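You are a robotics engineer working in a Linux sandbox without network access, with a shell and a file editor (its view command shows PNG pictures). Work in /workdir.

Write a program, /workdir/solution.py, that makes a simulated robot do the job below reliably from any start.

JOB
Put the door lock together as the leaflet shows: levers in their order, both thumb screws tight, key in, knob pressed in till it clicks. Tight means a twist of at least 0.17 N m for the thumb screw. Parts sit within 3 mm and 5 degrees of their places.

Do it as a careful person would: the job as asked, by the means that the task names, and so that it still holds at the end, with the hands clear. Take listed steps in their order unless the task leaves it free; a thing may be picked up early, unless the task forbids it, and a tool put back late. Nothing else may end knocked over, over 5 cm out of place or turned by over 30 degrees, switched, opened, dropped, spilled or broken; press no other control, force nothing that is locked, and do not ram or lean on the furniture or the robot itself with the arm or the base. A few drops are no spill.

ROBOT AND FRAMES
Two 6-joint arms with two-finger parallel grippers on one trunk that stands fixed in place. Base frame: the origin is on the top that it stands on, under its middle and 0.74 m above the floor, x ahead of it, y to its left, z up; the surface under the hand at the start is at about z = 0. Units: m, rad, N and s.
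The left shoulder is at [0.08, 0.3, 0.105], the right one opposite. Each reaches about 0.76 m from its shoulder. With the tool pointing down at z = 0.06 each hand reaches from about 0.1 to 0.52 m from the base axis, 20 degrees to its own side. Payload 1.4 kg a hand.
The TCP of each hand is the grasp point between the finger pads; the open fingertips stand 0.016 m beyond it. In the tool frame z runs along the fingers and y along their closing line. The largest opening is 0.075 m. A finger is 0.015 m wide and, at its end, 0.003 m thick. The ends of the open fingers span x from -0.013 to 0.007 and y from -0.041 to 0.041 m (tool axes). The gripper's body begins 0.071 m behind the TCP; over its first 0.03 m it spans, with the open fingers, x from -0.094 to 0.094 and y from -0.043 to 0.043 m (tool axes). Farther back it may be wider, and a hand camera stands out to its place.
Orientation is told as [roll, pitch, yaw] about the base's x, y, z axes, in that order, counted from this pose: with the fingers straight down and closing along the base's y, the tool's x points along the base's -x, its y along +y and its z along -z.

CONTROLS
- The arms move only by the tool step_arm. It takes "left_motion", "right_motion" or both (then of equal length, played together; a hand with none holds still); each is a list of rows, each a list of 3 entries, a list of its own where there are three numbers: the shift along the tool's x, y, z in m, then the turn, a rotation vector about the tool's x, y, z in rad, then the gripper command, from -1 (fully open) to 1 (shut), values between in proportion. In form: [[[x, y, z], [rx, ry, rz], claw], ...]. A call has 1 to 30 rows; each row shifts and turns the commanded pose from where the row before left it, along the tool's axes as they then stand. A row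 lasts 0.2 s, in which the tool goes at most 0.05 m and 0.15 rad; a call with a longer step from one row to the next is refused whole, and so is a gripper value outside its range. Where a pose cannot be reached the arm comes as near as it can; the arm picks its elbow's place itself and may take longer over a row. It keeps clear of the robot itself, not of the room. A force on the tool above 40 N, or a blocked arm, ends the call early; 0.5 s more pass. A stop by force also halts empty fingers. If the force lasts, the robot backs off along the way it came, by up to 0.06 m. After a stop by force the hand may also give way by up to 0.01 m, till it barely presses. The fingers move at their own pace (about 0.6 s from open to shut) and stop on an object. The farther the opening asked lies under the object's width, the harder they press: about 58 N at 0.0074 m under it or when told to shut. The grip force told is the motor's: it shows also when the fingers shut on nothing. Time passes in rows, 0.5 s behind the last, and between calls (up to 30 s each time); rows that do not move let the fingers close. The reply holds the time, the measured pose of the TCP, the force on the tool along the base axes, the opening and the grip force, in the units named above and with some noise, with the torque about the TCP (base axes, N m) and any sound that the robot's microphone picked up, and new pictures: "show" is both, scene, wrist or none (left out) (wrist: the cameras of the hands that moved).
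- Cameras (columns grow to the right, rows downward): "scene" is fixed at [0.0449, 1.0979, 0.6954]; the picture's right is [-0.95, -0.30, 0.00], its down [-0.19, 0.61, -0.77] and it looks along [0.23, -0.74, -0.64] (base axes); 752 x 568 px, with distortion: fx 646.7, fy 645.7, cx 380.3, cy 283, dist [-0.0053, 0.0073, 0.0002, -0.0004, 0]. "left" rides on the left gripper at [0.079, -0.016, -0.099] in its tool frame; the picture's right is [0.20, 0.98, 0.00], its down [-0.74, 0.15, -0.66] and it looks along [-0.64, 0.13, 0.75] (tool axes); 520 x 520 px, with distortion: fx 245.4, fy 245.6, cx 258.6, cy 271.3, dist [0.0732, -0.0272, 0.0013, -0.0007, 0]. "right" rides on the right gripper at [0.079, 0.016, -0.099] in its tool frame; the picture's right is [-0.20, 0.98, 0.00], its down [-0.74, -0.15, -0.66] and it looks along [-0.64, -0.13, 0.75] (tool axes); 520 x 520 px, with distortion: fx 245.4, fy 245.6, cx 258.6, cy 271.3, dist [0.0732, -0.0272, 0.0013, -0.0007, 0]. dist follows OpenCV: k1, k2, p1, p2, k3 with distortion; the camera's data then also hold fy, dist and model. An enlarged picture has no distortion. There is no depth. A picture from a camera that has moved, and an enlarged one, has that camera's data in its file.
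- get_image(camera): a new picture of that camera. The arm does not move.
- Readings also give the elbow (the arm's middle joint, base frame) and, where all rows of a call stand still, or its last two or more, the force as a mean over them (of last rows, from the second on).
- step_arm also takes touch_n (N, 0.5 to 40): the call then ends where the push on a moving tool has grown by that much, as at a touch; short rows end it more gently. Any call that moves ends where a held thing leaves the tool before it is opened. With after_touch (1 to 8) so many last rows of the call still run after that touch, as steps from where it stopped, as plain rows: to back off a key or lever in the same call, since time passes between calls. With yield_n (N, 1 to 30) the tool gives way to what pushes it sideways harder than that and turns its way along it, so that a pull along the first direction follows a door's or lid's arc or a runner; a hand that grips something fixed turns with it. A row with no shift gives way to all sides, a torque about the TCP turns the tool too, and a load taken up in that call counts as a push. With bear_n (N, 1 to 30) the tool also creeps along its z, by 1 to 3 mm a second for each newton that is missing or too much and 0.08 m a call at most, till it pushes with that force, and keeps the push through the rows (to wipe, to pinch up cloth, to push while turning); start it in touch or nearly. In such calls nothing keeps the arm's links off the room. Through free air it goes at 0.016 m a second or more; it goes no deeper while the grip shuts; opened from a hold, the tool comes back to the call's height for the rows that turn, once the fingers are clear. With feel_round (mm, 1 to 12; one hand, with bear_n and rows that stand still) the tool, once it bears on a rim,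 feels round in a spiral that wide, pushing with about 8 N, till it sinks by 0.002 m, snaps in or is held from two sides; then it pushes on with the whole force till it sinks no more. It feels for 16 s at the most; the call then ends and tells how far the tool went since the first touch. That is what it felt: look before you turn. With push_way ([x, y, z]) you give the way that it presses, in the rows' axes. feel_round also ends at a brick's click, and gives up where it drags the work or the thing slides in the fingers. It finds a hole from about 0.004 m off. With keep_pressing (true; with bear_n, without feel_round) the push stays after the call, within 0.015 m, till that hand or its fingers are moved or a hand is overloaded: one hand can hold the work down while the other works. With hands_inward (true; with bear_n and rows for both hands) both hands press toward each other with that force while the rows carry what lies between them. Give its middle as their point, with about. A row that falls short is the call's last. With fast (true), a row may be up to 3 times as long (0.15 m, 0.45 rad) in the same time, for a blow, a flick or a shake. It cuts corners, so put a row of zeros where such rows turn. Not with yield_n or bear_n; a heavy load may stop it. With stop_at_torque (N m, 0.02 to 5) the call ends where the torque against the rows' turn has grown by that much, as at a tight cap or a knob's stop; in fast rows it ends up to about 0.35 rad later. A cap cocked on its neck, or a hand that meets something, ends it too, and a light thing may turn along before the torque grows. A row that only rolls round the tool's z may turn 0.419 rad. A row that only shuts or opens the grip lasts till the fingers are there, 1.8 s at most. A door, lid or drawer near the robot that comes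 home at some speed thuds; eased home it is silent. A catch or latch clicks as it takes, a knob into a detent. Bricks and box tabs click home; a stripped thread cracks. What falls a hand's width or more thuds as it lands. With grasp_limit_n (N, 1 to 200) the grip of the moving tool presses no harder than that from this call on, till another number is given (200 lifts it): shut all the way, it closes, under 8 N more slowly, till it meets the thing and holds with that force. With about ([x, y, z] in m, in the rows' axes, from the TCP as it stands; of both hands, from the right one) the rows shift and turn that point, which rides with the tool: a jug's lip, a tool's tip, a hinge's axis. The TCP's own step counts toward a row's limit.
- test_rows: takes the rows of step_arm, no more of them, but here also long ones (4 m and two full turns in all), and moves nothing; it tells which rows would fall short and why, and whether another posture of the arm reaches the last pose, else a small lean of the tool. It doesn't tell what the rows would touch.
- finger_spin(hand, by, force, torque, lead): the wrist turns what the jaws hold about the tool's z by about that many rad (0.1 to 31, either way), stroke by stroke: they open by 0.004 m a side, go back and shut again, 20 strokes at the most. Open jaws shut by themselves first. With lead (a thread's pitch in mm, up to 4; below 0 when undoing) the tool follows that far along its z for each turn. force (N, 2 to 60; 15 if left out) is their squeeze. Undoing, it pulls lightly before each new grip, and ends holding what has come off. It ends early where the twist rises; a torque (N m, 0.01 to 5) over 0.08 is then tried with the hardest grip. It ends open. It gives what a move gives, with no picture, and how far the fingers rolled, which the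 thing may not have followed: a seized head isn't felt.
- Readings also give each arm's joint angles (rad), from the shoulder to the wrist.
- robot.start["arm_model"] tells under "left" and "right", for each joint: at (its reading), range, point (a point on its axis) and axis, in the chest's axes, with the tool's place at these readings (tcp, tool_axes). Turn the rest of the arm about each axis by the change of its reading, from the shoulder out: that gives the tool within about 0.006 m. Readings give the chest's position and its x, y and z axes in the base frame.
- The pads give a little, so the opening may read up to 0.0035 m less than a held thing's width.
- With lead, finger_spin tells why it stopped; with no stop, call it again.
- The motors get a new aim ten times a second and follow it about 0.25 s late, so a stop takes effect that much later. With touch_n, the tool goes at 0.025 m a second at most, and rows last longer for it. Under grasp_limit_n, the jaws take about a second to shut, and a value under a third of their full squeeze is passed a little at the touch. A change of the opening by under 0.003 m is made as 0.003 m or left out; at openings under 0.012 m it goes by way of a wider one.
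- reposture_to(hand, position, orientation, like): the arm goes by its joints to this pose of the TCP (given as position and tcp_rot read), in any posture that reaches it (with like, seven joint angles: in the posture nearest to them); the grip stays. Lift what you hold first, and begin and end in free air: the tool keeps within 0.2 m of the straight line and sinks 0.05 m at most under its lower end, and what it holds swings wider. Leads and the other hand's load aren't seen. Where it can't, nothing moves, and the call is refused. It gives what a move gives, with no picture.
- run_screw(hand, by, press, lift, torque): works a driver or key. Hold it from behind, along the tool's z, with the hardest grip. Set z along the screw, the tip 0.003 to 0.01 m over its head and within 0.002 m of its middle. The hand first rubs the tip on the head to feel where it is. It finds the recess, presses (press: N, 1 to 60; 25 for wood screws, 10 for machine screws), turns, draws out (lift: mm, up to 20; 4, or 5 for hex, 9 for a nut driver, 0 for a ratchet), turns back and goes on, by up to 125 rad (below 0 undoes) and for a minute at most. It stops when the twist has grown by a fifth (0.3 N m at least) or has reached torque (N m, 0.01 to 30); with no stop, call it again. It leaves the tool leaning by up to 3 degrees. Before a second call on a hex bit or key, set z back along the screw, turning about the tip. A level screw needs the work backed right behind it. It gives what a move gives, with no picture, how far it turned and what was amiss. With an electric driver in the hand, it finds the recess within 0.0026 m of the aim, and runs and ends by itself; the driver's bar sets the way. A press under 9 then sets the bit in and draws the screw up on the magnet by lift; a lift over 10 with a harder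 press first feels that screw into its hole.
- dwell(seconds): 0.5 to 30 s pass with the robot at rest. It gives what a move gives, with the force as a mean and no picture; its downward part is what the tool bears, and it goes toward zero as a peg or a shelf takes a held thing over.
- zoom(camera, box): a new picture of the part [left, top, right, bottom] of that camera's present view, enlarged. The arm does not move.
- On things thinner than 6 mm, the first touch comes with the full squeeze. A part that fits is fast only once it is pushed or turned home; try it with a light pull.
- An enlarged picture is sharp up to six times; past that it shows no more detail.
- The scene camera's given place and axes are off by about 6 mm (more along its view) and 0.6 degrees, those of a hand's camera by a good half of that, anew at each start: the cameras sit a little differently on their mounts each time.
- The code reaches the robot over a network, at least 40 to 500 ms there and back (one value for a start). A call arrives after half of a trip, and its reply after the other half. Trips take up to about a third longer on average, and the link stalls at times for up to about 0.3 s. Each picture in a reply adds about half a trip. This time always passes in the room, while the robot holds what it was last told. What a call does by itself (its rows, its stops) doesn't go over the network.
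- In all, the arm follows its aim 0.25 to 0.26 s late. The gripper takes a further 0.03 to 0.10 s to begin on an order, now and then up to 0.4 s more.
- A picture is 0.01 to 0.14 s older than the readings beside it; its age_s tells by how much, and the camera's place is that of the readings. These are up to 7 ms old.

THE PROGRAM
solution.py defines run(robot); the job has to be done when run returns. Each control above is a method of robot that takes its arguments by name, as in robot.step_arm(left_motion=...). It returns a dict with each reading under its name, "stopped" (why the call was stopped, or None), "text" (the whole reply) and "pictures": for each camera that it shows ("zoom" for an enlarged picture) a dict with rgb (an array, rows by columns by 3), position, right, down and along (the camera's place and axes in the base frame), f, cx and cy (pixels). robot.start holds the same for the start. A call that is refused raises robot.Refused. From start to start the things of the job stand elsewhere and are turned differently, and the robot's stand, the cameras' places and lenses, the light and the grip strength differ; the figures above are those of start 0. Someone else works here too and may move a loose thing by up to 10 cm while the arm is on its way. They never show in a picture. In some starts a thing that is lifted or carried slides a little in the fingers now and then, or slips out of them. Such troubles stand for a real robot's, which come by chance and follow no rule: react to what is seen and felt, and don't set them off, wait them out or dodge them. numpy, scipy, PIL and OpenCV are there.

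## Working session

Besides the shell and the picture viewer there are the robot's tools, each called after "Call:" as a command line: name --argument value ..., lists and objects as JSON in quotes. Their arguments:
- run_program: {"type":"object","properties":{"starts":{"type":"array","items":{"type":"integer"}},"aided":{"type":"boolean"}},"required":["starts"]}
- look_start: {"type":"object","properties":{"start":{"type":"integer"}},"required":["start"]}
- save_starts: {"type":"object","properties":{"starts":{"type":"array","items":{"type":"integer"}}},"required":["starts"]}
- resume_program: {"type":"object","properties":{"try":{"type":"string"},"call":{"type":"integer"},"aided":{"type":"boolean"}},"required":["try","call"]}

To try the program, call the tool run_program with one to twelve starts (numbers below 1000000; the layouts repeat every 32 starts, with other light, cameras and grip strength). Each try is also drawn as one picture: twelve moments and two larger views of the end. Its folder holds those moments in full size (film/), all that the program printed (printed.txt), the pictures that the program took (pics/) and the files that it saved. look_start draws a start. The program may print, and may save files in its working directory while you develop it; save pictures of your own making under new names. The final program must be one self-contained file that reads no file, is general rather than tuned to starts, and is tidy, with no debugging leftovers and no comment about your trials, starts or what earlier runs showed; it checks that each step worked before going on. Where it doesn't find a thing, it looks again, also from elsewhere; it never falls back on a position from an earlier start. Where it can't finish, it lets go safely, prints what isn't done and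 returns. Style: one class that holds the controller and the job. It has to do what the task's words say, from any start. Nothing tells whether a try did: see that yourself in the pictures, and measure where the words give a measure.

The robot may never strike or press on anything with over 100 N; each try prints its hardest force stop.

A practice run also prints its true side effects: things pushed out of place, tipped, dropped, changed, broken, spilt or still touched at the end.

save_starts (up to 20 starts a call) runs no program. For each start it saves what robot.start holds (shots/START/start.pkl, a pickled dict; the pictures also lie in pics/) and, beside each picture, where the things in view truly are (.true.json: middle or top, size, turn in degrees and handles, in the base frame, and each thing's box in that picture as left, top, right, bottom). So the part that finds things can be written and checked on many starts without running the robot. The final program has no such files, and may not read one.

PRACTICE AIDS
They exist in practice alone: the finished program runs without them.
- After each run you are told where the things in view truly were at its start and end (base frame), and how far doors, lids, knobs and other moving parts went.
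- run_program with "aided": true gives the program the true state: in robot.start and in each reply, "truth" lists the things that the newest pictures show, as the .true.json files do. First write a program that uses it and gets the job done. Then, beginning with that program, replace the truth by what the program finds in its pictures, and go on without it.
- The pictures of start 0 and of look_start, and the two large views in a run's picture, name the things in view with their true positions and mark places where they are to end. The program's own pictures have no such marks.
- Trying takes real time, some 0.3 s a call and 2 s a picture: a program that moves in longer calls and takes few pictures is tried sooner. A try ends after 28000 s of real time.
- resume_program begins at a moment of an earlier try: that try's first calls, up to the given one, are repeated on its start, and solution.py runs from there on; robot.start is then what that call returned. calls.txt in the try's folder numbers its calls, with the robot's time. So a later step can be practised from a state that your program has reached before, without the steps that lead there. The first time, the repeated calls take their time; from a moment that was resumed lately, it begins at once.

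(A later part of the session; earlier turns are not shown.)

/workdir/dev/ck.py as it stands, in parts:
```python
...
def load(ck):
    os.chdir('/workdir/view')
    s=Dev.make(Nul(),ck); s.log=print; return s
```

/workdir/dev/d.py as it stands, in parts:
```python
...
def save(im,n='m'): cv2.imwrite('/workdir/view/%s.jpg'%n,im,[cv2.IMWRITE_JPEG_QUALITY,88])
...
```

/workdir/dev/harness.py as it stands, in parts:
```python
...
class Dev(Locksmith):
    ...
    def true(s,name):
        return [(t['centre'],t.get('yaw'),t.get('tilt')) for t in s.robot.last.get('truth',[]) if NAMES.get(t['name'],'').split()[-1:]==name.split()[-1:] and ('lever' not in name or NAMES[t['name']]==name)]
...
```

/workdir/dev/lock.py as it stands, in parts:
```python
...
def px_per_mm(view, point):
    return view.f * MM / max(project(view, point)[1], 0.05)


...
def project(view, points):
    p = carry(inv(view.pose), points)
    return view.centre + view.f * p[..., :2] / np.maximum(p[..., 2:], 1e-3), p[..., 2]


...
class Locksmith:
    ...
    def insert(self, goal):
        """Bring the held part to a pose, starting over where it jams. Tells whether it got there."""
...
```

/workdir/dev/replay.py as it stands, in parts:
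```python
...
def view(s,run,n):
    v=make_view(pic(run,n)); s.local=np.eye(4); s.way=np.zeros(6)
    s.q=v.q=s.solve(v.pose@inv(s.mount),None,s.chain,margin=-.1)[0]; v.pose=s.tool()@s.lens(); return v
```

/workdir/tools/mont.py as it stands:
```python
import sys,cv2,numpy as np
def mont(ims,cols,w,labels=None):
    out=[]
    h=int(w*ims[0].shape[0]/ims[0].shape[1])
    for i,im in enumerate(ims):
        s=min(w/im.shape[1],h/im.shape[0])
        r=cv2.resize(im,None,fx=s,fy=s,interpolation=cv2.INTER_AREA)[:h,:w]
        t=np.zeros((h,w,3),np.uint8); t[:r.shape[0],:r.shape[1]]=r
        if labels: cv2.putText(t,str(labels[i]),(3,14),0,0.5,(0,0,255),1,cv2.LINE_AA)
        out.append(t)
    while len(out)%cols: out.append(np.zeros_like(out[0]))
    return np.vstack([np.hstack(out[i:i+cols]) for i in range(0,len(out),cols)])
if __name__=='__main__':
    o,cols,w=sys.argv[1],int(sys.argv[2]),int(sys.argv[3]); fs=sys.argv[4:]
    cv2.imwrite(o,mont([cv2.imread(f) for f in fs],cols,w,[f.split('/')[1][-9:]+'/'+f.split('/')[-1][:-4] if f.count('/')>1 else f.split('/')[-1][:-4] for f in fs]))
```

```bash
cd /workdir && cat dev/harness.py dev/exp.py tools/sm.sh tools/mk.py dev/ck.py dev/replay.py; python - <<'E'
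import json,glob
f=sorted(glob.glob('shots/20/pics/*scene*.true.json'))
print(f)
d=json.load(open(f[0]))
for t in (d if isinstance(d,list) else d.get('things',d)):
    if 'spring' in json.dumps(t) or 'latch' in json.dumps(t): print(t)
E
```

```text
"""logging, overlays and checkpoints round the real class"""
import os,pickle,traceback,time,json,functools
import lock as L
from lock import *
from d import draw,pp,NAMES
np.set_printoptions(precision=1,suppress=True,linewidth=250)
class Rob:
    def __init__(s,robot,log): s.r=robot; s.start=robot.start; s.n=0; s.log=log; s.Refused=robot.Refused; s.truth={}; s.t=0; s.spent={}
    def __getattr__(s,name):
        f=getattr(s.r,name)
        def call(**k):
            s.n+=1; t0=time.time(); r=f(**k); s.last=r; s.spent[name]=s.spent.get(name,0)+time.time()-t0
            for t in r.get('truth',[]): s.truth[t['name'],tuple(t['centre'])]=t
            if 'time' in r: s.t=r['time']
            if name not in('zoom','test_rows','get_image'):
                extra=[l for l in r['text'].split('\n') if not l.startswith(('left_','right_','time','chest','left joints allow'))]
                kk={a:b for a,b in k.items() if a!='left_motion'}
                line='   [%d] %s %s %s z%.1f F%s T%.2f gap%.1f g%.0f %s %s'%(s.n,name[:4],len(k.get('left_motion',[])),kk or '',r['left_position'][2]*1e3,np.array(r['left_ft_force']),r['left_wrist_torque'][2],r['left_finger_gap']*1e3,r['left_grasp_force'],'STOP '+r['stopped'] if r['stopped'] else '',' '.join(extra)[:300])
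                s.log(line)
            return r
        return call
class Dev(Locksmith):
    def log(s,*a):
        with open('log.txt','a') as f: print(*a,file=f)
    def ov(s,view,items,tag,others=None):
        os.makedirs('ov',exist_ok=True)
        cv2.imwrite('ov/%04d_%s.jpg'%(s.robot.n,tag.replace(' ','_')),draw(view,items,s.hand_in(view) if others is None else others,scale=2,gamma=.7,rad=14),[1,85])
    def keep(s,tag):
        d={k:v for k,v in vars(s).items() if k not in('robot','parts','fingers','case','body','things','fixed','reply','held','v')}
        d['things']={n:p for n,(_,p) in s.things.items()}; d['n']=s.robot.n; d['board']=s.fixed[1][1]; d['start']={k:v for k,v in s.robot.start.items()}
        d['held']=s.held and {k:v for k,v in vars(s.held).items() if k!='shape'}
        pickle.dump(d,open('ck_%s.pkl'%tag.replace(' ','_'),'wb')); s.log('== checkpoint',tag,'call',s.robot.n,'t %.0f'%s.robot.t,'real %.0f'%(time.time()-s.t0),{k[:4]:round(v) for k,v in s.robot.spent.items()})
    @classmethod
    def make(c,robot,ck=None):
        s=c.__new__(c); R=Rob(robot,s.log)
        if ck:
            d=pickle.load(open(ck,'rb')); now=robot.start; R.start=d.pop('start'); R.n=d.pop('n')
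        s.__init__(R)
        if ck:
            vars(s).update(d); s.things={n:(s.parts[n].shape,p) for n,p in d['things'].items()}
            s.blind=0
            if isinstance(s.bounds,dict): s.foot=s.bounds['shoulder'][1]; s.floor=TABLE; s.bounds=[v for k,v in s.bounds.items() if k!='unseen']
            s.held=d['held'] and NS(shape=s.parts[d['held']['name']].shape,**d['held'])
            s.fixed=[(s.case,np.eye(4))]+[(b,d.get('board',np.eye(4))) for b in board_shapes()]
            if 'left_joint angles' in now: s.read(now)
        s.t0=time.time(); return s
    def look(s,*a):
        s.v=super().look(*a); return s.v
    def examine(s,spot):
        b=set(s.things); t=time.time(); super().examine(spot); s.log('examine',spot[:2]*1e3,'->',[(n,pp(s.things[n][1]).round()) for n in set(s.things)-b],'%.0fs'%(time.time()-t))
    def identify(s,views,spot):
        os.makedirs('id',exist_ok=True); s.idn=getattr(s,'idn',0)+1
        pickle.dump(dict(views=[(v.rgb,v.f,v.centre,v.pose) for v in views],spot=spot,things={n:p for n,(_,p) in s.things.items()},merits=s.merits,seated=s.seated,gap=s.gap,flaws=s.flaws,stand=s.stand,board=s.fixed[1][1],truth=s.robot.truth),open('id/%04d_%d.pkl'%(s.robot.n,s.idn),'wb'))
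        F=super().identify(views,spot); seen=[]
        for f in F:
            if f.name not in [a for a,_ in seen]: seen.append((f.name,round(float(f.merit),2)))
        s.log('  id',s.robot.n,seen[:3])
        for k,v in enumerate(views): s.ov(v,[(s.parts[F[0].name].shape,F[0].pose)] if F else [],'id%d_%d'%(s.idn,k))
        return F
    def plan(s,name,k=0):
        t=time.time(); P=super().plan(name,k)
        if P is None: s.log('PLAN',name,'NONE',pp(s.things[name][1])); s.keep('noplan '+name); return P
        G=s.parts[name].grips[P.index]; g=P.goal@G
        s.log('PLAN',name,k,'final' if P.final else 'STAGE','at',P.tool[:3,3]*1e3,'tip',carry(G,TIP*Z)*1e3,'w %.1f+%.0f'%(s.parts[name].widths[P.index]*1e3,P.slack*1e3),'lean %.0f/%.0f'%tuple(np.degrees(np.arccos(-np.array([P.tool[2,2],g[2,2]]).clip(-1,1)))),'goal',pp(P.goal).round(),'%.0fs'%(time.time()-t)); return P
    def fit_part(s,name): super().fit_part(name); s.keep(name)
    def fasten(s,name): super().fasten(name); s.keep('tight '+name)
    def find_leaflet(s): super().find_leaflet(); s.log('LEAFLET',pp(s.bounds[-1][1]),s.bounds[-1][1] is not LEAFLET); s.ov(s.v,[s.bounds[-1]],'leaflet')
    def find_lock(s): super().find_lock(); s.keep('lock')
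    def find_parts(s,near=None):
        s.log('FIND',s.missing() if s.things else 'all'); super().find_parts(near); s.log('FOUND; missing',s.missing()); s.keep('found' if near is None else 'refound')
    def travel(s,q):
        r=super().travel(q)
        if not r: s.log('TRAVEL failed')
        return r
    def resight(s,view,name,expected,prior,others):
        f=super().resight(view,name,expected,prior,others); sh=s.parts[name].shape; d=twist_to(expected,f.pose,carry(expected,sh.middle))
        who=traceback.extract_stack()[-2].name
        s.log('  %s %d %s score %.2f n %d'%(who,s.robot.n,name,f.score,f.count),d[:3]*1e3,np.degrees(d[3:]))
        if who!='see_grip' or prior[0][0]>1: s.ov(view,[(sh,f.pose)],who,others)
        return f
    def watch(s):
        l=s.local; p=super().watch(); h=s.held; P=s.parts[h.name]; g=getattr(s,'goal',P.seat); d=twist_to(g,p,carry(g,P.shape.middle*(1,1,h.name=='spring')))
        s.log('  WATCH %d off'%s.robot.n,d[:3]*1e3,np.degrees(d[3:]),'L',twist_to(l,s.local,p[:3,3])[:3]*1e3,s.true(h.name) if h.name=='knob' else '')
        s.ov(s.v,[(h.shape,p)]+s.lock(),'watch'); return p
    def insert(s,goal):
        s.goal=goal; r=super().insert(goal); s.log('INSERT ->',r); return r
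    def locate(s,name,views,G):
        p=super().locate(name,views,G); P=s.parts[name]
        if p is None: s.log('  locate none'); s.ov(views[-1],[(P.shape,G[0])],'locate'); return p
        d=twist_to(G[0],p,carry(G[0],P.shape.middle)); s.log('  locate',s.robot.n,len(views),d[:3]*1e3,np.degrees(d[3:])); s.ov(views[-1],[(P.shape,p)]+s.lock(),'locate'); return p
    def sits(s,name,*a):
        r=super().sits(name,*a); s.log('SITS',name,r,s.true(name)); return r
    def true(s,name):
        return [(t['centre'],t.get('yaw'),t.get('tilt')) for t in s.robot.last.get('truth',[]) if NAMES.get(t['name'],'').split()[-1:]==name.split()[-1:] and ('lever' not in name or NAMES[t['name']]==name)]
    def let_go(s,*a):
        s.log('LET GO',s.held and s.held.name,s.holding()); super().let_go(*a)
    def straighten(s,plan):
        r=super().straighten(plan); s.log('STRAIGHTEN ->',r); return r
    def take(s,plan):
        r=super().take(plan); s.log('TAKE ->',r,'gap %.1f'%(s.gap*1e3)); return r
    def dip(s,a,f=False): q=s.q[1]; r=super().dip(a,f); s.log('  dip %.0f -> %.0f'%((a-q)*1e3,(s.q[1]-q)*1e3),'' if r else 'HELD','lag %.0f'%((s.command-s.q-s.bias)[1]*1e3)); return r
    def shake(s,aim,joints=1,*a):
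        q=s.q; super().shake(aim,joints,*a); s.log('  shake',np.round((aim-q)*1e3*joints),'miss',np.round((s.q-np.where(joints,aim,q))*1e3))
    def anchor(s,view,*a):
        p=view.pose; r=super().anchor(view,*a); s.log('  anchor',s.robot.n,r,twist_to(p,view.pose,ground(view,(260,260)))[:3]*1e3); return r
    def tighten(s,n): r=super().tighten(n); s.log('TIGHTEN',n,r); return r
    def press(s,n): r=super().press(n); s.log('PRESS',n,r); return r
    def overlook(s,p):
        v=super().overlook(p); s.log('  overlook',s.robot.n,v is not None)
        pass
        return v
    def snap(s,p,tag,slope=28,n=2,reach=.24,r=.1):
        V=[]
        for k in range(n):
            v=s.view_of(np.array(p)*MM,reach,.16,slope,V); s.anchor(v); v=s.look(np.array(p)*MM,r); V.append(v)
        pickle.dump([altered(v) for v in V],open('snap_%s.pkl'%tag,'wb'))
from harness import *
def run(robot):
    cfg=json.load(open('/workdir/dev/cfg.json')); s=Dev.make(robot,cfg.get('ck'))
    try:
        if 'parts' not in cfg: s.work()
        else:
            if not cfg.get('ck'): s.find_lock(); s.find_leaflet(); s.find_parts()
            for name in cfg['parts']:
                if name in s.parts: s.fit_part(name)
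                else: exec(name)
    except Exception: print(traceback.format_exc()[-500:]); s.log(traceback.format_exc())
    print(len(s.seated),s.robot.n,round(time.time()-s.t0))
#!/bin/bash
# short summary of a run's log
grep -E "PLAN|TAKE -> F|SITS.*False|INSERT -> F|FIND|FOUND|checkpoint|TRAVEL|TIGHT|PRESS|STOP|heard|STRAI|out of reach|Error" /workdir/runs/$1/log.txt | sed -E 's/ \{.step.*//; s/ goal \[[^]]*\]//; s/ +/ /g' | cut -c1-150 | uniq -c | sed -E 's/^ +1 //'
import glob,sys
src=''.join(open(f).read() for f in sorted(glob.glob('/workdir/src/p*.py')))
open('/workdir/dev/lock.py','w').write(src)
if len(sys.argv)>1:
    open('/workdir/solution.py','w').write(src if sys.argv[1]=='final' else "import sys; sys.path.insert(0,'/workdir/dev')\nfrom %s import run\n"%sys.argv[1])
from harness import *
class Nul:
    Refused=Exception
    def __init__(s): s.start={}
def load(ck):
    os.chdir('/workdir/view')
    s=Dev.make(Nul(),ck); s.log=print; return s
"""offline views from a run's pictures"""
from ck import *
from d import save,mont,ortho
from PIL import Image
def pic(run,n):
    R=glob.glob('/workdir/runs/%s*'%run)[0]; zs=[int(l.split()[0]) for l in open(R+'/calls.txt') if l.split()[-1]=='zoom']
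    f=sorted(glob.glob(R+'/pics/*_zoom.png'),key=lambda f:int(os.path.basename(f).split('_')[0]))[zs.index(n)]; j=json.load(open(f[:-3]+'json')); j['rgb']=np.array(Image.open(f).convert('RGB')); return j
import glob
def view(s,run,n):
    v=make_view(pic(run,n)); s.local=np.eye(4); s.way=np.zeros(6)
    s.q=v.q=s.solve(v.pose@inv(s.mount),None,s.chain,margin=-.1)[0]; v.pose=s.tool()@s.lens(); return v
['shots/20/pics/000_scene.true.json']
{'name': 'latch bolt', 'centre': [0.435, 0.495, 0.022], 'size': [0.135, 0.042, 0.019], 'yaw': -90.0, 'tilt': 0, 'foot_top_z': [0.012, 0.031], 'box': [413, 229, 466, 269]}
{'name': 'coil spring', 'centre': [0.509, 0.305, 0.006], 'size': [0.026, 0.011, 0.011], 'yaw': -86.0, 'tilt': 90, 'foot_top_z': [0.0, 0.011], 'box': [528, 291, 541, 302]}
```

```bash
cd /workdir && grep -n "spring" runs/034_start20/log.txt | head -80; ls runs/034_start20 | head -40
```

```text
99:  id 98 [('dead bolt', 0.29), ('brass lever', 0.27), ('spring', 0.28)]
191:  id 188 [('spring', 0.33), ('follower', 0.09), ('first screw', 0.08)]
192:examine [-58.5 175.1] -> [('spring', array([-42., 181., -10.,  71., -64., -66.]))] 27s
368:PLAN spring 0 final at [-48.8 180.3   4.9] tip [-1.8  0.  18.5] w 11.0+6 lean 2/0 goal [-71.  26.  18. 127.   0. 127.] 4s
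371:  grasp 298 spring score 0.38 n 89 [-0.2 -2.  -0. ] [ 0.2 -0.1  1.2]
375:  grasp 301 spring score 0.47 n 88 [-2.7 -0.5 -0. ] [ 0.1 -1.1 -1.5]
392:  see_grip 314 spring score 0.28 n 56 [-2.3  0.6 -0. ] [-0.1  0.3 -1.3]
526:  see_grip 408 spring score 0.27 n 55 [0.  0.1 0. ] [-0.  -0.4 -0.6]
653:  see_grip 497 spring score 0.29 n 55 [ 0.1  0.  -0. ] [ 0.   1.2 -0.2]
802:LET GO spring True
809:PLAN spring 1 final at [-290.9  -43.3   68.1] tip [ 3.1  0.  20.1] w 11.0+14 lean 14/27 goal [-71.  26.  16.   0.  90.   0.] 4s
813:  grasp 609 spring score 0.07 n 88 [-0.6  9.8  0.1] [ 0.4 -0.2 -0.9]
815:FIND ['spring']
822:  id 617 [('spring', 0.22), ('first screw', 0.11)]
823:examine [-309.   -39.3] -> [('spring', array([-301.,  -43.,    4.,   -8.,  -91.,   -9.]))] 10s
920:  id 716 [('knob', 0.39), ('first screw', 0.06), ('spring', 0.05)]
929:PLAN spring 2 final at [-308.5  -41.5   18.5] tip [-1.8  0.  18.5] w 11.0+14 lean 1/0 goal [-71.  26.  18. 127.   0. 127.] 4s
932:  grasp 723 spring score 0.23 n 88 [-0.7 -0.  -0. ] [-0.  -0.2 -1.9]
940:  grasp 728 spring score 0.24 n 88 [ 0.5  0.  -0. ] [-0.  -0.   0.1]
953:  see_grip 738 spring score 0.46 n 61 [-0.2  0.3  0. ] [-0.3  6.1 -3.9]
987:LET GO spring True
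998:SITS spring True []
999:== checkpoint spring call 768 t 1414 real 1684 {'step': 1032, 'zoom': 208, 'repo': 5, 'test': 2}
calls.txt
ck_blue_lever.pkl
ck_brass_lever.pkl
ck_copper_lever.pkl
ck_cover.pkl
ck_dead_bolt.pkl
ck_first_screw.pkl
ck_follower.pkl
ck_found.pkl
ck_key.pkl
ck_knob.pkl
ck_latch_bolt.pkl
ck_lock.pkl
ck_noplan_dead_bolt.pkl
ck_refound.pkl
ck_second_screw.pkl
ck_spring.pkl
ck_tight_first_screw.pkl
ck_tight_second_screw.pkl
film
film.png
id
log.txt
ov
pics
printed.txt
solution.py
```

```bash
cd /workdir && sed -n 366,440p runs/034_start20/log.txt | cut -c1-170; echo ....; sed -n 925,999p runs/034_start20/log.txt | cut -c1-170
```

```text
SITS follower True []
== checkpoint follower call 295 t 676 real 738 {'step': 404, 'zoom': 90, 'repo': 1, 'test': 1}
PLAN spring 0 final at [-48.8 180.3   4.9] tip [-1.8  0.  18.5] w 11.0+6 lean 2/0 goal [-71.  26.  18. 127.   0. 127.] 4s
   [296] step 19  z70.0 F[ 2.3 -0.2  2. ] T-0.03 gap17.1 g0  
  anchor 297 True [ 1.  -1.   1.6]
  grasp 298 spring score 0.38 n 89 [-0.2 -2.  -0. ] [ 0.2 -0.1  1.2]
   [299] step 12  z35.9 F[ 0.7 -0.8  1.6] T-0.04 gap17.1 g0  
   [300] step 12  z30.1 F[-0.1 -0.1 -0.7] T0.01 gap17.1 g0  
  shake [-6. 15.  1.  5. -1.  1.] miss [-0. -2.  4. -5.  1. -1.]
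  grasp 301 spring score 0.47 n 88 [-2.7 -0.5 -0. ] [ 0.1 -1.1 -1.5]
   [302] step 4  z25.7 F[-3.4 -0.8  1.3] T0.06 gap17.1 g0  
   [303] step 12  z24.9 F[ 0.6 -0.4 -0.1] T0.02 gap17.1 g0  the left forearm leant on something, up to 5 N
  shake [-3.  8.  1. -2. -1. -1.] miss [-1. -2. -6.  4. -1.  1.]
   [304] step 12  z23.2 F[ 3.7 -0.1  0.8] T0.00 gap17.1 g0  
  shake [ 1.  2.  6. -4.  1. -1.] miss [-1. -1. -3. -0. -1.  1.]
   [305] step 4  z16.6 F[3.3 0.4 3.3] T0.00 gap17.1 g0  
   [306] step 3  z16.6 F[-1.8 -0.7  1.6] T0.01 gap9.8 g56  
   [307] step 6  z33.6 F[ 0.8 -0.9 -3. ] T-0.03 gap9.8 g56  
   [308] step 2  z33.4 F[-1.7 -0.1 -3.3] T0.05 gap9.8 g56  
   [309] step 3  z43.6 F[-7.8 -0.6 -1.6] T0.03 gap9.8 g56  
   [310] step 2  z45.2 F[-5.  1. -3.] T-0.03 gap9.8 g56  
   [311] step 12  z45.3 F[-4.5 -0.2 -2. ] T0.00 gap9.8 g56  
  shake [-1. -1.  4. -6.  0. -0.] miss [ 1. -3. -0.  6.  5.  2.]
TAKE -> True gap 9.8
   [312] step 8  z77.5 F[ 4.8 -0.8  0.9] T0.05 gap9.8 g56  
  anchor 313 True [ 0.3 -0.4  0.5]
  see_grip 314 spring score 0.28 n 56 [-2.3  0.6 -0. ] [-0.1  0.3 -1.3]
   [315] step 6  z67.6 F[5.5 1.7 0.8] T0.02 gap9.8 g56  
   [316] step 10  z70.6 F[0.2 0.7 0. ] T-0.07 gap9.8 g56  
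  shake [ 0. -5.  4. -1.  0.  2.] miss [-0. -6. -4.  0. -0.  1.]
  WATCH 317 off [-1.1  1.9 27. ] [4.8 0.8 0.1] L [-0.6  0.3 -0. ] 
  WATCH 318 off [-1.1  1.9 27. ] [4.7 0.8 0.1] L [-0.   0.   0.1] 
   [319] step 9  z71.5 F[ 2.2 -0.6  1.6] T0.00 gap9.8 g56  
  shake [  0.   0.   0.   1. -21.  -2.] miss [-3. -2.  1. -5.  3.  3.]
   [320] step 4  z62.9 F[-1.7  0.3  1. ] T-0.01 gap9.8 g57  
  dip 34 -> 31  lag 17
  WATCH 321 off [ 2.6  1.5 19.6] [ 3.4 -0.6  0.2] L [ 0.3 -0.   0.4] 
   [322] step 9  z62.9 F[-0.9 -0.1 -0.7] T0.01 gap9.8 g56  
  shake [ 0.  0.  0.  3. -1. -4.] miss [-1. -3.  1. -0. -2. -3.]
  WATCH 323 off [ 3.4  0.8 19.7] [ 3.4 -0.8 -0.1] L [ 0.4 -0.  -0.4] 
   [324] step 9  z62.9 F[-0.4 -0.8 -0.9] T0.02 gap9.8 g56  
  shake [0. 0. 0. 1. 3. 2.] miss [-1. -2.  1.  2.  1. -1.]
  WATCH 325 off [ 2.9  0.  19.5] [ 3.1 -0.7 -0.1] L [ 0.1 -0.1 -0. ] 
   [326] step 9  z63.3 F[ 0.4 -1.3  0.5] T-0.09 gap9.8 g56  
  shake [ 0.  0.  0. -3.  0.  1.] miss [ 0. -2.  2. -3. -1. -1.]
  WATCH 327 off [ 3.2  1.1 19.7] [ 3.4 -0.8  0. ] L [-0.5  0.3  0.2] 
   [328] step 9  z63.3 F[2.2 0.  0.9] T0.01 gap9.8 g55  
  shake [ 0.  0.  0.  1.  2. -1.] miss [-2. -1.  0. -2. -1. -1.]
  WATCH 329 off [ 3.2  1.1 19.6] [ 3.4 -0.8  0. ] L [ 0.6 -0.1 -0.1] 
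  WATCH 330 off [ 3.2  1.  19.6] [ 3.4 -0.8  0. ] L [-0. -0.  0.] 
   [331] step 4  z57.3 F[-0.9 -0.7  1.1] T0.00 gap9.8 g56  
   [332] step 1  z54.8 F[-1.4 -1.5  0.9] T0.00 gap9.8 g56  
  dip 26 -> 29  lag 17
  WATCH 333 off [ 3.4 -0.7 11.9] [ 1.8 -1.   0.1] L [0.  0.1 0.4] 
   [334] step 9  z54.8 F[ 0.6 -1.1  0. ] T0.01 gap9.8 g56  
  shake [ 0.  0.  0. -6. 18. -2.] miss [ 1. -2.  1. -1.  0. -0.]
   [335] step 3  z48.6 F[-2.4 -0.3  0.7] T-0.03 gap9.8 g56  
  dip 21 -> 21  lag 14
  WATCH 336 off [ 0.5 -0.7  5.8] [ 1.  -0.2  0. ] L [-0.7 -0.2 -0.3] 
   [337] step 9  z49.0 F[1.2 0.4 0.1] T-0.05 gap9.8 g56  
  shake [ 0.  0.  0. -6.  2. -1.] miss [ 0. -1.  2. -0.  2.  4.]
   [338] step 3  z46.4 F[-3.5  0.   2.8] T-0.02 gap9.8 g56  
   [339] step 2  z46.1 F[-3.5 -0.2  3.7] T0.06 gap9.8 g55  
  dip 22 -> 9 HELD lag 39
  WATCH 340 off [0.  0.1 3.6] [ 0.7 -0.1  0.3] L [0.3 0.2 0.8] 
   [341] step 12  z46.3 F[-2.2  0.4  0.7] T-0.04 gap9.8 g56  
  shake [ 0. -0.  0. -0.  0. -6.] miss [-1.  0. -0.  8. -7.  3.]
   [342] step 2  z45.8 F[-3.8  0.   4.3] T-0.05 gap9.8 g56  
  dip 22 -> 1 HELD lag 35
  WATCH 343 off [ 1.9 -1.2  3.5] [ 0.4 -0.7  0.2] L [-0.1 -0.1 -0.1] 
   [344] step 6  z50.3 F[ 2.8  0.6 -0.6] T0.00 gap9.8 g56  
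  dip -16 -> -16  lag -14
  WATCH 345 off [ 1.8 -0.   6.9] [ 1.2 -0.6  0.2] L [-0.3 -0.1 -1.2] 
   [346] step 9  z49.7 F[0.7 0.  0.8] T0.02 gap9.8 g56  
  shake [ 0.  0.  0. -4. 10. -4.] miss [-3. -0.  1. -1.  2.  2.]
....
  anchor 720 False [-0. -0. -0.]
examine [-229.3 -194.5] -> [] 15s
FOUND; missing []
== checkpoint refound call 720 t 1338 real 1598 {'step': 966, 'zoom': 197, 'repo': 5, 'test': 2}
PLAN spring 2 final at [-308.5  -41.5   18.5] tip [-1.8  0.  18.5] w 11.0+14 lean 1/0 goal [-71.  26.  18. 127.   0. 127.] 4s
   [721] step 17  z77.8 F[-3.2 -5.6 -1.1] T-0.02 gap25.5 g0  
  anchor 722 True [-0.6 -0.5 -0.3]
  grasp 723 spring score 0.23 n 88 [-0.7 -0.  -0. ] [-0.  -0.2 -1.9]
   [724] step 10  z46.9 F[-0.3  0.3  2. ] T0.07 gap25.5 g0  
   [725] step 10  z42.6 F[ 1.   1.1 -1. ] T0.02 gap25.5 g0  
  shake [ 0.  4.  2.  0.  1. -2.] miss [ 3.  7.  3. -3.  1. -1.]
   [726] step 10  z42.1 F[-1.3 -2.  -1.8] T0.01 gap25.5 g0  
  shake [-3. -7. -3.  3. -1.  1.] miss [-0.  3. 10. -1.  3. -0.]
   [727] step 10  z47.8 F[0.5 0.7 0.1] T-0.04 gap25.5 g0  
  shake [  0.  -3. -10.   1.  -3.   0.] miss [  2.   0. -11.   6.   1.   4.]
  grasp 728 spring score 0.24 n 88 [ 0.5  0.  -0. ] [-0.  -0.   0.1]
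   [729] step 4  z38.3 F[0.5 0.9 2.7] T0.00 gap25.5 g0  
   [730] step 10  z37.7 F[2.2 2.9 1. ] T-0.02 gap25.5 g0  
  shake [ 1.  5. -4.  1. -1.  1.] miss [-1. -1. -1.  1. -1. -4.]
   [731] step 4  z32.4 F[1.2 0.2 2.2] T-0.06 gap25.5 g0  
   [732] step 3  z32.2 F[0.5 0.1 1.7] T-0.09 gap9.8 g56  
   [733] step 6  z49.5 F[ 0.  -0.2 -3.4] T0.01 gap9.8 g56  
   [734] step 2  z49.3 F[-0.1 -0.5  0.3] T0.03 gap9.8 g56  
   [735] step 10  z48.8 F[-1.8 -2.1 -1.3] T-0.01 gap9.8 g56  
  shake [-1. -1.  0. -1. -2. -0.] miss [-0. -4.  9. -2. -0.  1.]
TAKE -> True gap 9.8
   [736] step 14  z77.6 F[4.5 1.6 1.2] T-0.07 gap9.8 g56  
  anchor 737 True [ 0.  -0.4  0.2]
  see_grip 738 spring score 0.46 n 61 [-0.2  0.3  0. ] [-0.3  6.1 -3.9]
   [739] step 11  z68.9 F[4.9 1.8 0.8] T0.03 gap9.8 g57  
   [740] step 9  z68.9 F[-0.8  1.3 -0.2] T-0.05 gap9.8 g56  
  shake [ -4.  -2.   6.  -3.  -3. -10.] miss [ 4. -2. -2.  6.  3. 10.]
  WATCH 741 off [ 1.6 -0.4 25. ] [4.  0.2 0.2] L [-0.3 -0.4  0.1] 
  WATCH 742 off [ 1.6 -0.4 25. ] [4.  0.2 0.2] L [ 0. -0.  0.] 
   [743] step 9  z69.3 F[ 0.2 -0.8 -2.1] T0.02 gap9.8 g56  
  shake [ 0.  0.  0. -8. -8. -4.] miss [-6. -2.  1. -1. -1. -0.]
   [744] step 4  z62.7 F[-2.  -0.5  0.4] T0.03 gap9.8 g56  
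  dip 25 -> 23  lag 16
  WATCH 745 off [ 3.2  1.  19.4] [ 3.4 -0.4  0.1] L [1.2 0.4 0.3] 
   [746] step 9  z63.2 F[-1.8  0.9 -0.4] T0.01 gap9.8 g56  
  shake [ 0.  0.  0.  1.  2. -1.] miss [ 3. -1.  2. -8. -2. -3.]
  WATCH 747 off [ 3.7  2.6 19.6] [ 3.8 -0.6 -0.2] L [-0.9  0.1 -0.1] 
   [748] step 9  z62.8 F[ 0.  -1.1 -1.3] T0.00 gap9.8 g56  
  shake [0. 0. 0. 8. 5. 3.] miss [-2. -2. -1.  1.  0.  1.]
  WATCH 749 off [ 3.2  0.7 19.5] [ 3.3 -0.4  0.2] L [ 0.2  0.  -0.2] 
  WATCH 750 off [ 3.2  0.7 19.5] [ 3.3 -0.4  0.2] L [-0.  0. -0.] 
   [751] step 4  z56.7 F[-3.4  0.2 -0.3] T-0.01 gap9.8 g56  
   [752] step 1  z53.9 F[-2.6  0.2 -1.1] T-0.02 gap9.8 g56  
  dip 27 -> 31  lag 15
  WATCH 753 off [ 3.3 -1.1 11. ] [ 1.6 -0.5  0.3] L [-0.4 -0.2  0. ] 
   [754] step 9  z54.2 F[ 0.  -1.  -0.5] T-0.01 gap9.8 g56  
  shake [ 0.  0.  0. -8. 17. -5.] miss [-5. -2.  2.  5. -2.  1.]
   [755] step 3  z48.4 F[-4.2  0.1 -0.5] T-0.03 gap9.8 g56  
  dip 21 -> 20  lag 15
  WATCH 756 off [ 0.7 -2.2  4.9] [0.4 0.2 0.1] L [0.6 0.1 0.2] 
   [757] step 9  z47.9 F[-2.2 -0.6 -1.4] T0.04 gap9.8 g56  
  shake [  0.   0.   0. -12.   3.  -3.] miss [-1.  1.  1.  3. -2. -2.]
   [758] step 3  z42.9 F[-4.2 -0.1  0.2] T-0.01 gap9.8 g56  
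   [759] step 1  z41.8 F[-3.9  0.4  0.5] T0.01 gap9.8 g56  
  dip 20 -> 21  lag 19
  WATCH 760 off [ 0.4 -1.8 -1.1] [-0.4  0.2 -0.1] L [-0.   0.2  0.2] 
INSERT -> True
LET GO spring True
   [761] step 3  z42.1 F[0.4 0.1 0.5] T-0.01 gap9.8 g56  
   [762] step 3  z42.1 F[0.5 0.1 0.1] T0.02 gap15.7 g0  
   [763] step 7  z68.8 F[ 0.1 -0.8 -2.7] T0.01 gap15.7 g0  
  locate 764 1 [2.8 0.4 4. ] [-0.  -0.  -1.9]
   [765] step 18  z122.5 F[3.8 0.8 1.8] T0.06 gap15.7 g0  
  anchor 766 True [-0.6  0.1  0.5]
  locate 766 2 [3.4 0.2 3.9] [-0.4  0.4 -2.7]
   [767] step 17  z117.7 F[-4.6 -3.2 -3.2] T0.00 gap15.7 g0  
  anchor 768 True [ 0.2  0.4 -0.3]
  locate 768 3 [-0.5  0.1  0.3] [-0.  -0.6 -4.4]
SITS spring True []
== checkpoint spring call 768 t 1414 real 1684 {'step': 1032, 'zoom': 208, 'repo': 5, 'test': 2}
```

```bash
cd /workdir && cat dev/d.py | head -60; grep -n "spring\|locate" runs/034_start17/log.txt | sed -n 1,40p | cut -c1-140
```

```text
import sys,pickle,glob,time; sys.path.insert(0,'/workdir/dev'); sys.path.insert(0,'/workdir/tools')
from lock import *
from mont import mont
np.set_printoptions(precision=2,suppress=True,linewidth=200)
def draw(view,items=(),others=(),scale=1,gamma=1.0,crop=None,rad=10):
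    im=(255*(view.rgb[...,::-1]/255.)**gamma).astype(np.uint8)
    im=cv2.resize(im,None,fx=scale,fy=scale,interpolation=cv2.INTER_CUBIC); allp=[]
    items=list(items)
    for k,(sh,p) in enumerate(items):
        pts,_=outline(sh,p,view.pose[:3,3],list(others)+[it for j,it in enumerate(items) if j!=k and not it[0].members])
        if not len(pts): continue
        px,d=project(view,pts); px=((px+.5)*scale-.5)[d>.01]
        if k==0: allp=px
        for x,y in px:
            if abs(x)<1e4 and abs(y)<1e4: cv2.circle(im,(int(x*16),int(y*16)),rad,[(0,0,255),(0,255,0),(255,0,255),(255,255,0)][k%4],-1,cv2.LINE_AA,4)
    if crop and len(allp):
        c=(allp.min(0)+allp.max(0))/2; h=int((allp.max(0)-allp.min(0)).max()/2+crop); im=cv2.getRectSubPix(im,(2*h,2*h),tuple(c))
    return im
def ortho(view,place,xr,yr,z,res=8,grid=10,gamma=1.0):
    xs=np.arange(xr[0],xr[1],1/res); ys=np.arange(yr[1],yr[0],-1/res)
    P=np.stack([*np.meshgrid(xs,ys),np.full((len(ys),len(xs)),z)],-1)*MM
    im=cv2.remap(view.rgb[...,::-1].copy(),project(view,carry(place,P))[0].astype(np.float32),None,cv2.INTER_CUBIC)
    im=(255*(im/255.)**gamma).astype(np.uint8); o=im.copy()
    if not grid: return im
    for x in range(int(np.ceil(xr[0]/grid))*grid,xr[1],grid):
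        u=int((x-xr[0])*res); cv2.line(o,(u,0),(u,9999),(0,255,255),1); cv2.putText(im,str(x),(u+1,10),0,.4,(0,0,255),1);cv2.putText(o,str(x),(u+1,10),0,.4,(0,0,255),1)
    for y in range(int(np.ceil(yr[0]/grid))*grid,yr[1],grid):
        v=int((yr[1]-y)*res); cv2.line(o,(0,v),(9999,v),(0,255,255),1); cv2.putText(im,str(y),(0,v-1),0,.4,(0,0,255),1);cv2.putText(o,str(y),(0,v-1),0,.4,(0,0,255),1)
    return cv2.addWeighted(im,.75,o,.25,0)
def save(im,n='m'): cv2.imwrite('/workdir/view/%s.jpg'%n,im,[cv2.IMWRITE_JPEG_QUALITY,88])
def pp(p): return np.r_[p[:3,3]*1e3,np.degrees(turn_of(p))]

NAMES={'latch bolt':'latch bolt','spindle follower':'follower','coil spring':'spring','dead bolt':'dead bolt','brass lock lever':'brass lever','copper lock lever':'copper lever','blued lock lever':'blue lever','lock cover':'cover','door key':'key','thumb screw':'first screw','door knob':'knob'}
_S=[]
def smith(start):
    import copy
    s=Locksmith.__new__(Locksmith)
    import lock
    if not _S: _S.append((lock_parts(),board_shapes(),[finger_shape(1),finger_shape(-1)]))
    a,b,c=lock.lock_parts,lock.board_shapes,lock.finger_shape
    lock.lock_parts=lambda:_S[0][0]; lock.finger_shape=lambda k:_S[0][2][k<0]
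    s.__init__(NS(start=start)); lock.lock_parts,lock.finger_shape=a,c
    return s
def survey(start):
    f=sorted(glob.glob('/workdir/runs/*_start%d/survey.pkl'%start))[-1]; D=NS(**pickle.load(open(f,'rb')))
    s=smith(D.start); s.stand,s.flaws,s.sightings,s.mount_seen=D.stand,D.flaws,[x if len(x)==5 else (*x[:3],s.case.middle,x[3]) for x in D.sightings],D.mount_seen
    s.fixed=[(b,np.eye(4)) for b in [s.case]+_S[0][1]]
    s.foot=s.stand @ pose(s.points[0] * (1, 1, 0))
    s.bounds = [(block(-42, 42, -42, 42, 0, 140), s.foot), (block(-38, 38, -102, 102, 0, 22), s.foot),(block(-440, 10, -5, 200, -5, 300), pose(-.01*X)@LEAFLET)]
    D.s=s; D.views=[]
    for o in D.out:
        v=make_view(o['pic']); v.raw=v.pose; v.q=o['q']; v.way=o['way']; v.tag=o['tag']; v.thing=o.get('thing'); v.gap=o['gap']
        v.pose=o['pose'] if o['tag']=='cal' or o.get('anchored') else s.arm(v.q,v.way)[0]@s.lens(); D.views.append(v)
    D.true=[(NAMES[n],carry(D.W,t['centre']),t) for n,ts in D.truth.items() if n in NAMES for t in ts]
    return D
74:  id 73 [('spring', 0.35), ('follower', 0.09)]
75:examine [-114.1  -20.2] -> [('spring', array([-106.,  -34.,    5.,   24., -115., -114.]))] 19s
105:  id 104 [('key', 0.46), ('spring', 0.05), ('follower', 0.05)]
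187:  locate 155 1 [-0.9 -0.2 -0.4] [-0.3  0.3  0.1]
265:  locate 202 1 [-0.2 -1.4  1.9] [ 1.1 -0.   0.9]
268:  locate 204 2 [-0.5 -0.5 -0. ] [ 0.7 -0.2 -0.4]
271:PLAN spring 0 final at [-109.3  -26.7   17.8] tip [ 3.5  0.  18.5] w 11.0+14 lean 1/0 goal [-71.  26.  20.   0.  90.   0.] 4s
274:  grasp 207 spring score 0.40 n 89 [-0.7  1.  -0. ] [-1.1 -0.5  1.8]
278:  grasp 210 spring score 0.43 n 89 [ 0.1 -0.2 -0. ] [-2.1 -1.   0.3]
291:  see_grip 220 spring score 0.44 n 62 [-0.6  0.1  0.1] [-0.6  5.1 -4.5]
323:LET GO spring True
327:  locate 245 1 [ 3.6 -0.   5.3] [ 0.2  0.1 -1.9]
330:  locate 247 2 [ 2.5 -0.5  0.3] [ 0.   0.1 -3.6]
333:  locate 249 3 [ 2.6 -0.5  0.5] [ 0.   0.3 -3.2]
334:SITS spring False []
335:PLAN spring 1 final at [-60.8  25.8  25.5] tip [-3.5  0.  18.5] w 11.0+14 lean 0/0 goal [-71.  26.  20. 127.   0. 127.] 5s
338:  grasp 252 spring score 0.31 n 51 [-3.9  0.1  0. ] [0.  0.6 0. ]
342:  grasp 255 spring score 0.35 n 47 [-0.5  0.   0. ] [0.  0.6 0.4]
356:FIND ['spring']
382:  id 289 [('knob', 0.16), ('spring', 0.15), ('second screw', 0.12)]
419:  id 327 [('spring', 0.25), ('knob', 0.13), ('second screw', 0.1)]
420:examine [-50.2  21.7] -> [('spring', array([-65.,  26.,  10.,   3.,  89.,  -3.]))] 14s
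479:PLAN spring 2 final at [-59.7  25.7  24.4] tip [-1.8  0.  18.2] w 11.0+14 lean 10/9 goal [-71.  26.  16. 127.   0. 127.] 5s
482:  grasp 383 spring score 0.45 n 42 [-0.2  0.7 -0. ] [-0.  -0.1 -1.2]
488:  grasp 387 spring score 0.59 n 38 [ 2.1 -0.4 -0. ] [-0.   0.1  4. ]
500:FIND ['spring']
507:  id 402 [('spring', 0.15), ('second screw', 0.1), ('blue lever', 0.05)]
533:  id 429 [('spring', 0.25), ('knob', 0.13), ('second screw', 0.08)]
534:examine [-55.4  26.5] -> [('spring', array([-65.,  27.,  10.,   6.,  90.,  -4.]))] 25s
618:PLAN spring 3 final at [-59.4  26.   24.5] tip [ 1.8  0.  18.2] w 11.0+14 lean 9/9 goal [-71.  26.  16.   0.  90.   0.] 5s
621:  grasp 511 spring score 0.41 n 42 [-0.3  0.4  0. ] [-0.  -0.2  1.8]
627:  grasp 515 spring score 0.50 n 31 [-0.  0.  0.] [-0.  -0.2  3.1]
637:FIND ['spring']
644:  id 529 [('knob', 0.17), ('spring', 0.13), ('first screw', 0.12)]
664:  id 552 [('spring', 0.18), ('knob', 0.12), ('first screw', 0.1)]
674:  id 562 [('first screw', 0.1), ('spring', 0.07), ('dead bolt', 0.03)]
700:  id 589 [('spring', 0.22), ('knob', 0.13), ('first screw', 0.09)]
701:examine [-50.2  21.7] -> [('spring', array([-65.,  26.,  11., 125.,  -5., 125.]))] 18s
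756:PLAN spring 4 final at [-60.   25.7  24.7] tip [ 1.8  0.  18.2] w 11.0+14 lean 9/9 goal [-71.  26.  16.   0.  90.   0.] 5s
759:  grasp 644 spring score 0.33 n 44 [ 0.   0.8 -0. ] [-0.  -0.2  0. ]
```

```bash
cd /workdir && cat > tools/t_sp.py <<'E'
import sys; sys.path.insert(0,'/workdir/dev')
from replay import *
T=[]
for run,ns in (('034_start20',(298,301,314,738,764,766)),('034_start17',(207,210,220,245,247,249))):
    s=load('/workdir/runs/%s/ck_follower.pkl'%run)
    for n in ns:
        v=view(s,run,n)
        # crop where coiled blob is strongest
        im=v.rgb[...,::-1]
        if n in(764,766,245,247,249):
            p=np.array([-.058,.026,.0125]); c=project(v,p)[0]; h=int(26*px_per_mm(v,p)); im=cv2.getRectSubPix(im.copy(),(2*h,2*h),tuple(c))
        else:
            h=im.shape[0]//2; im=im[h//4:-h//4,h//4:-h//4]
        im=(255*(im/255.)**.7).astype(np.uint8)
        T.append(cv2.resize(im,(330,330),interpolation=cv2.INTER_CUBIC))
save(np.vstack([np.hstack(T[i:i+4]) for i in (0,4,8)]))
E
python tools/t_sp.py
```

```text
(no output)
```

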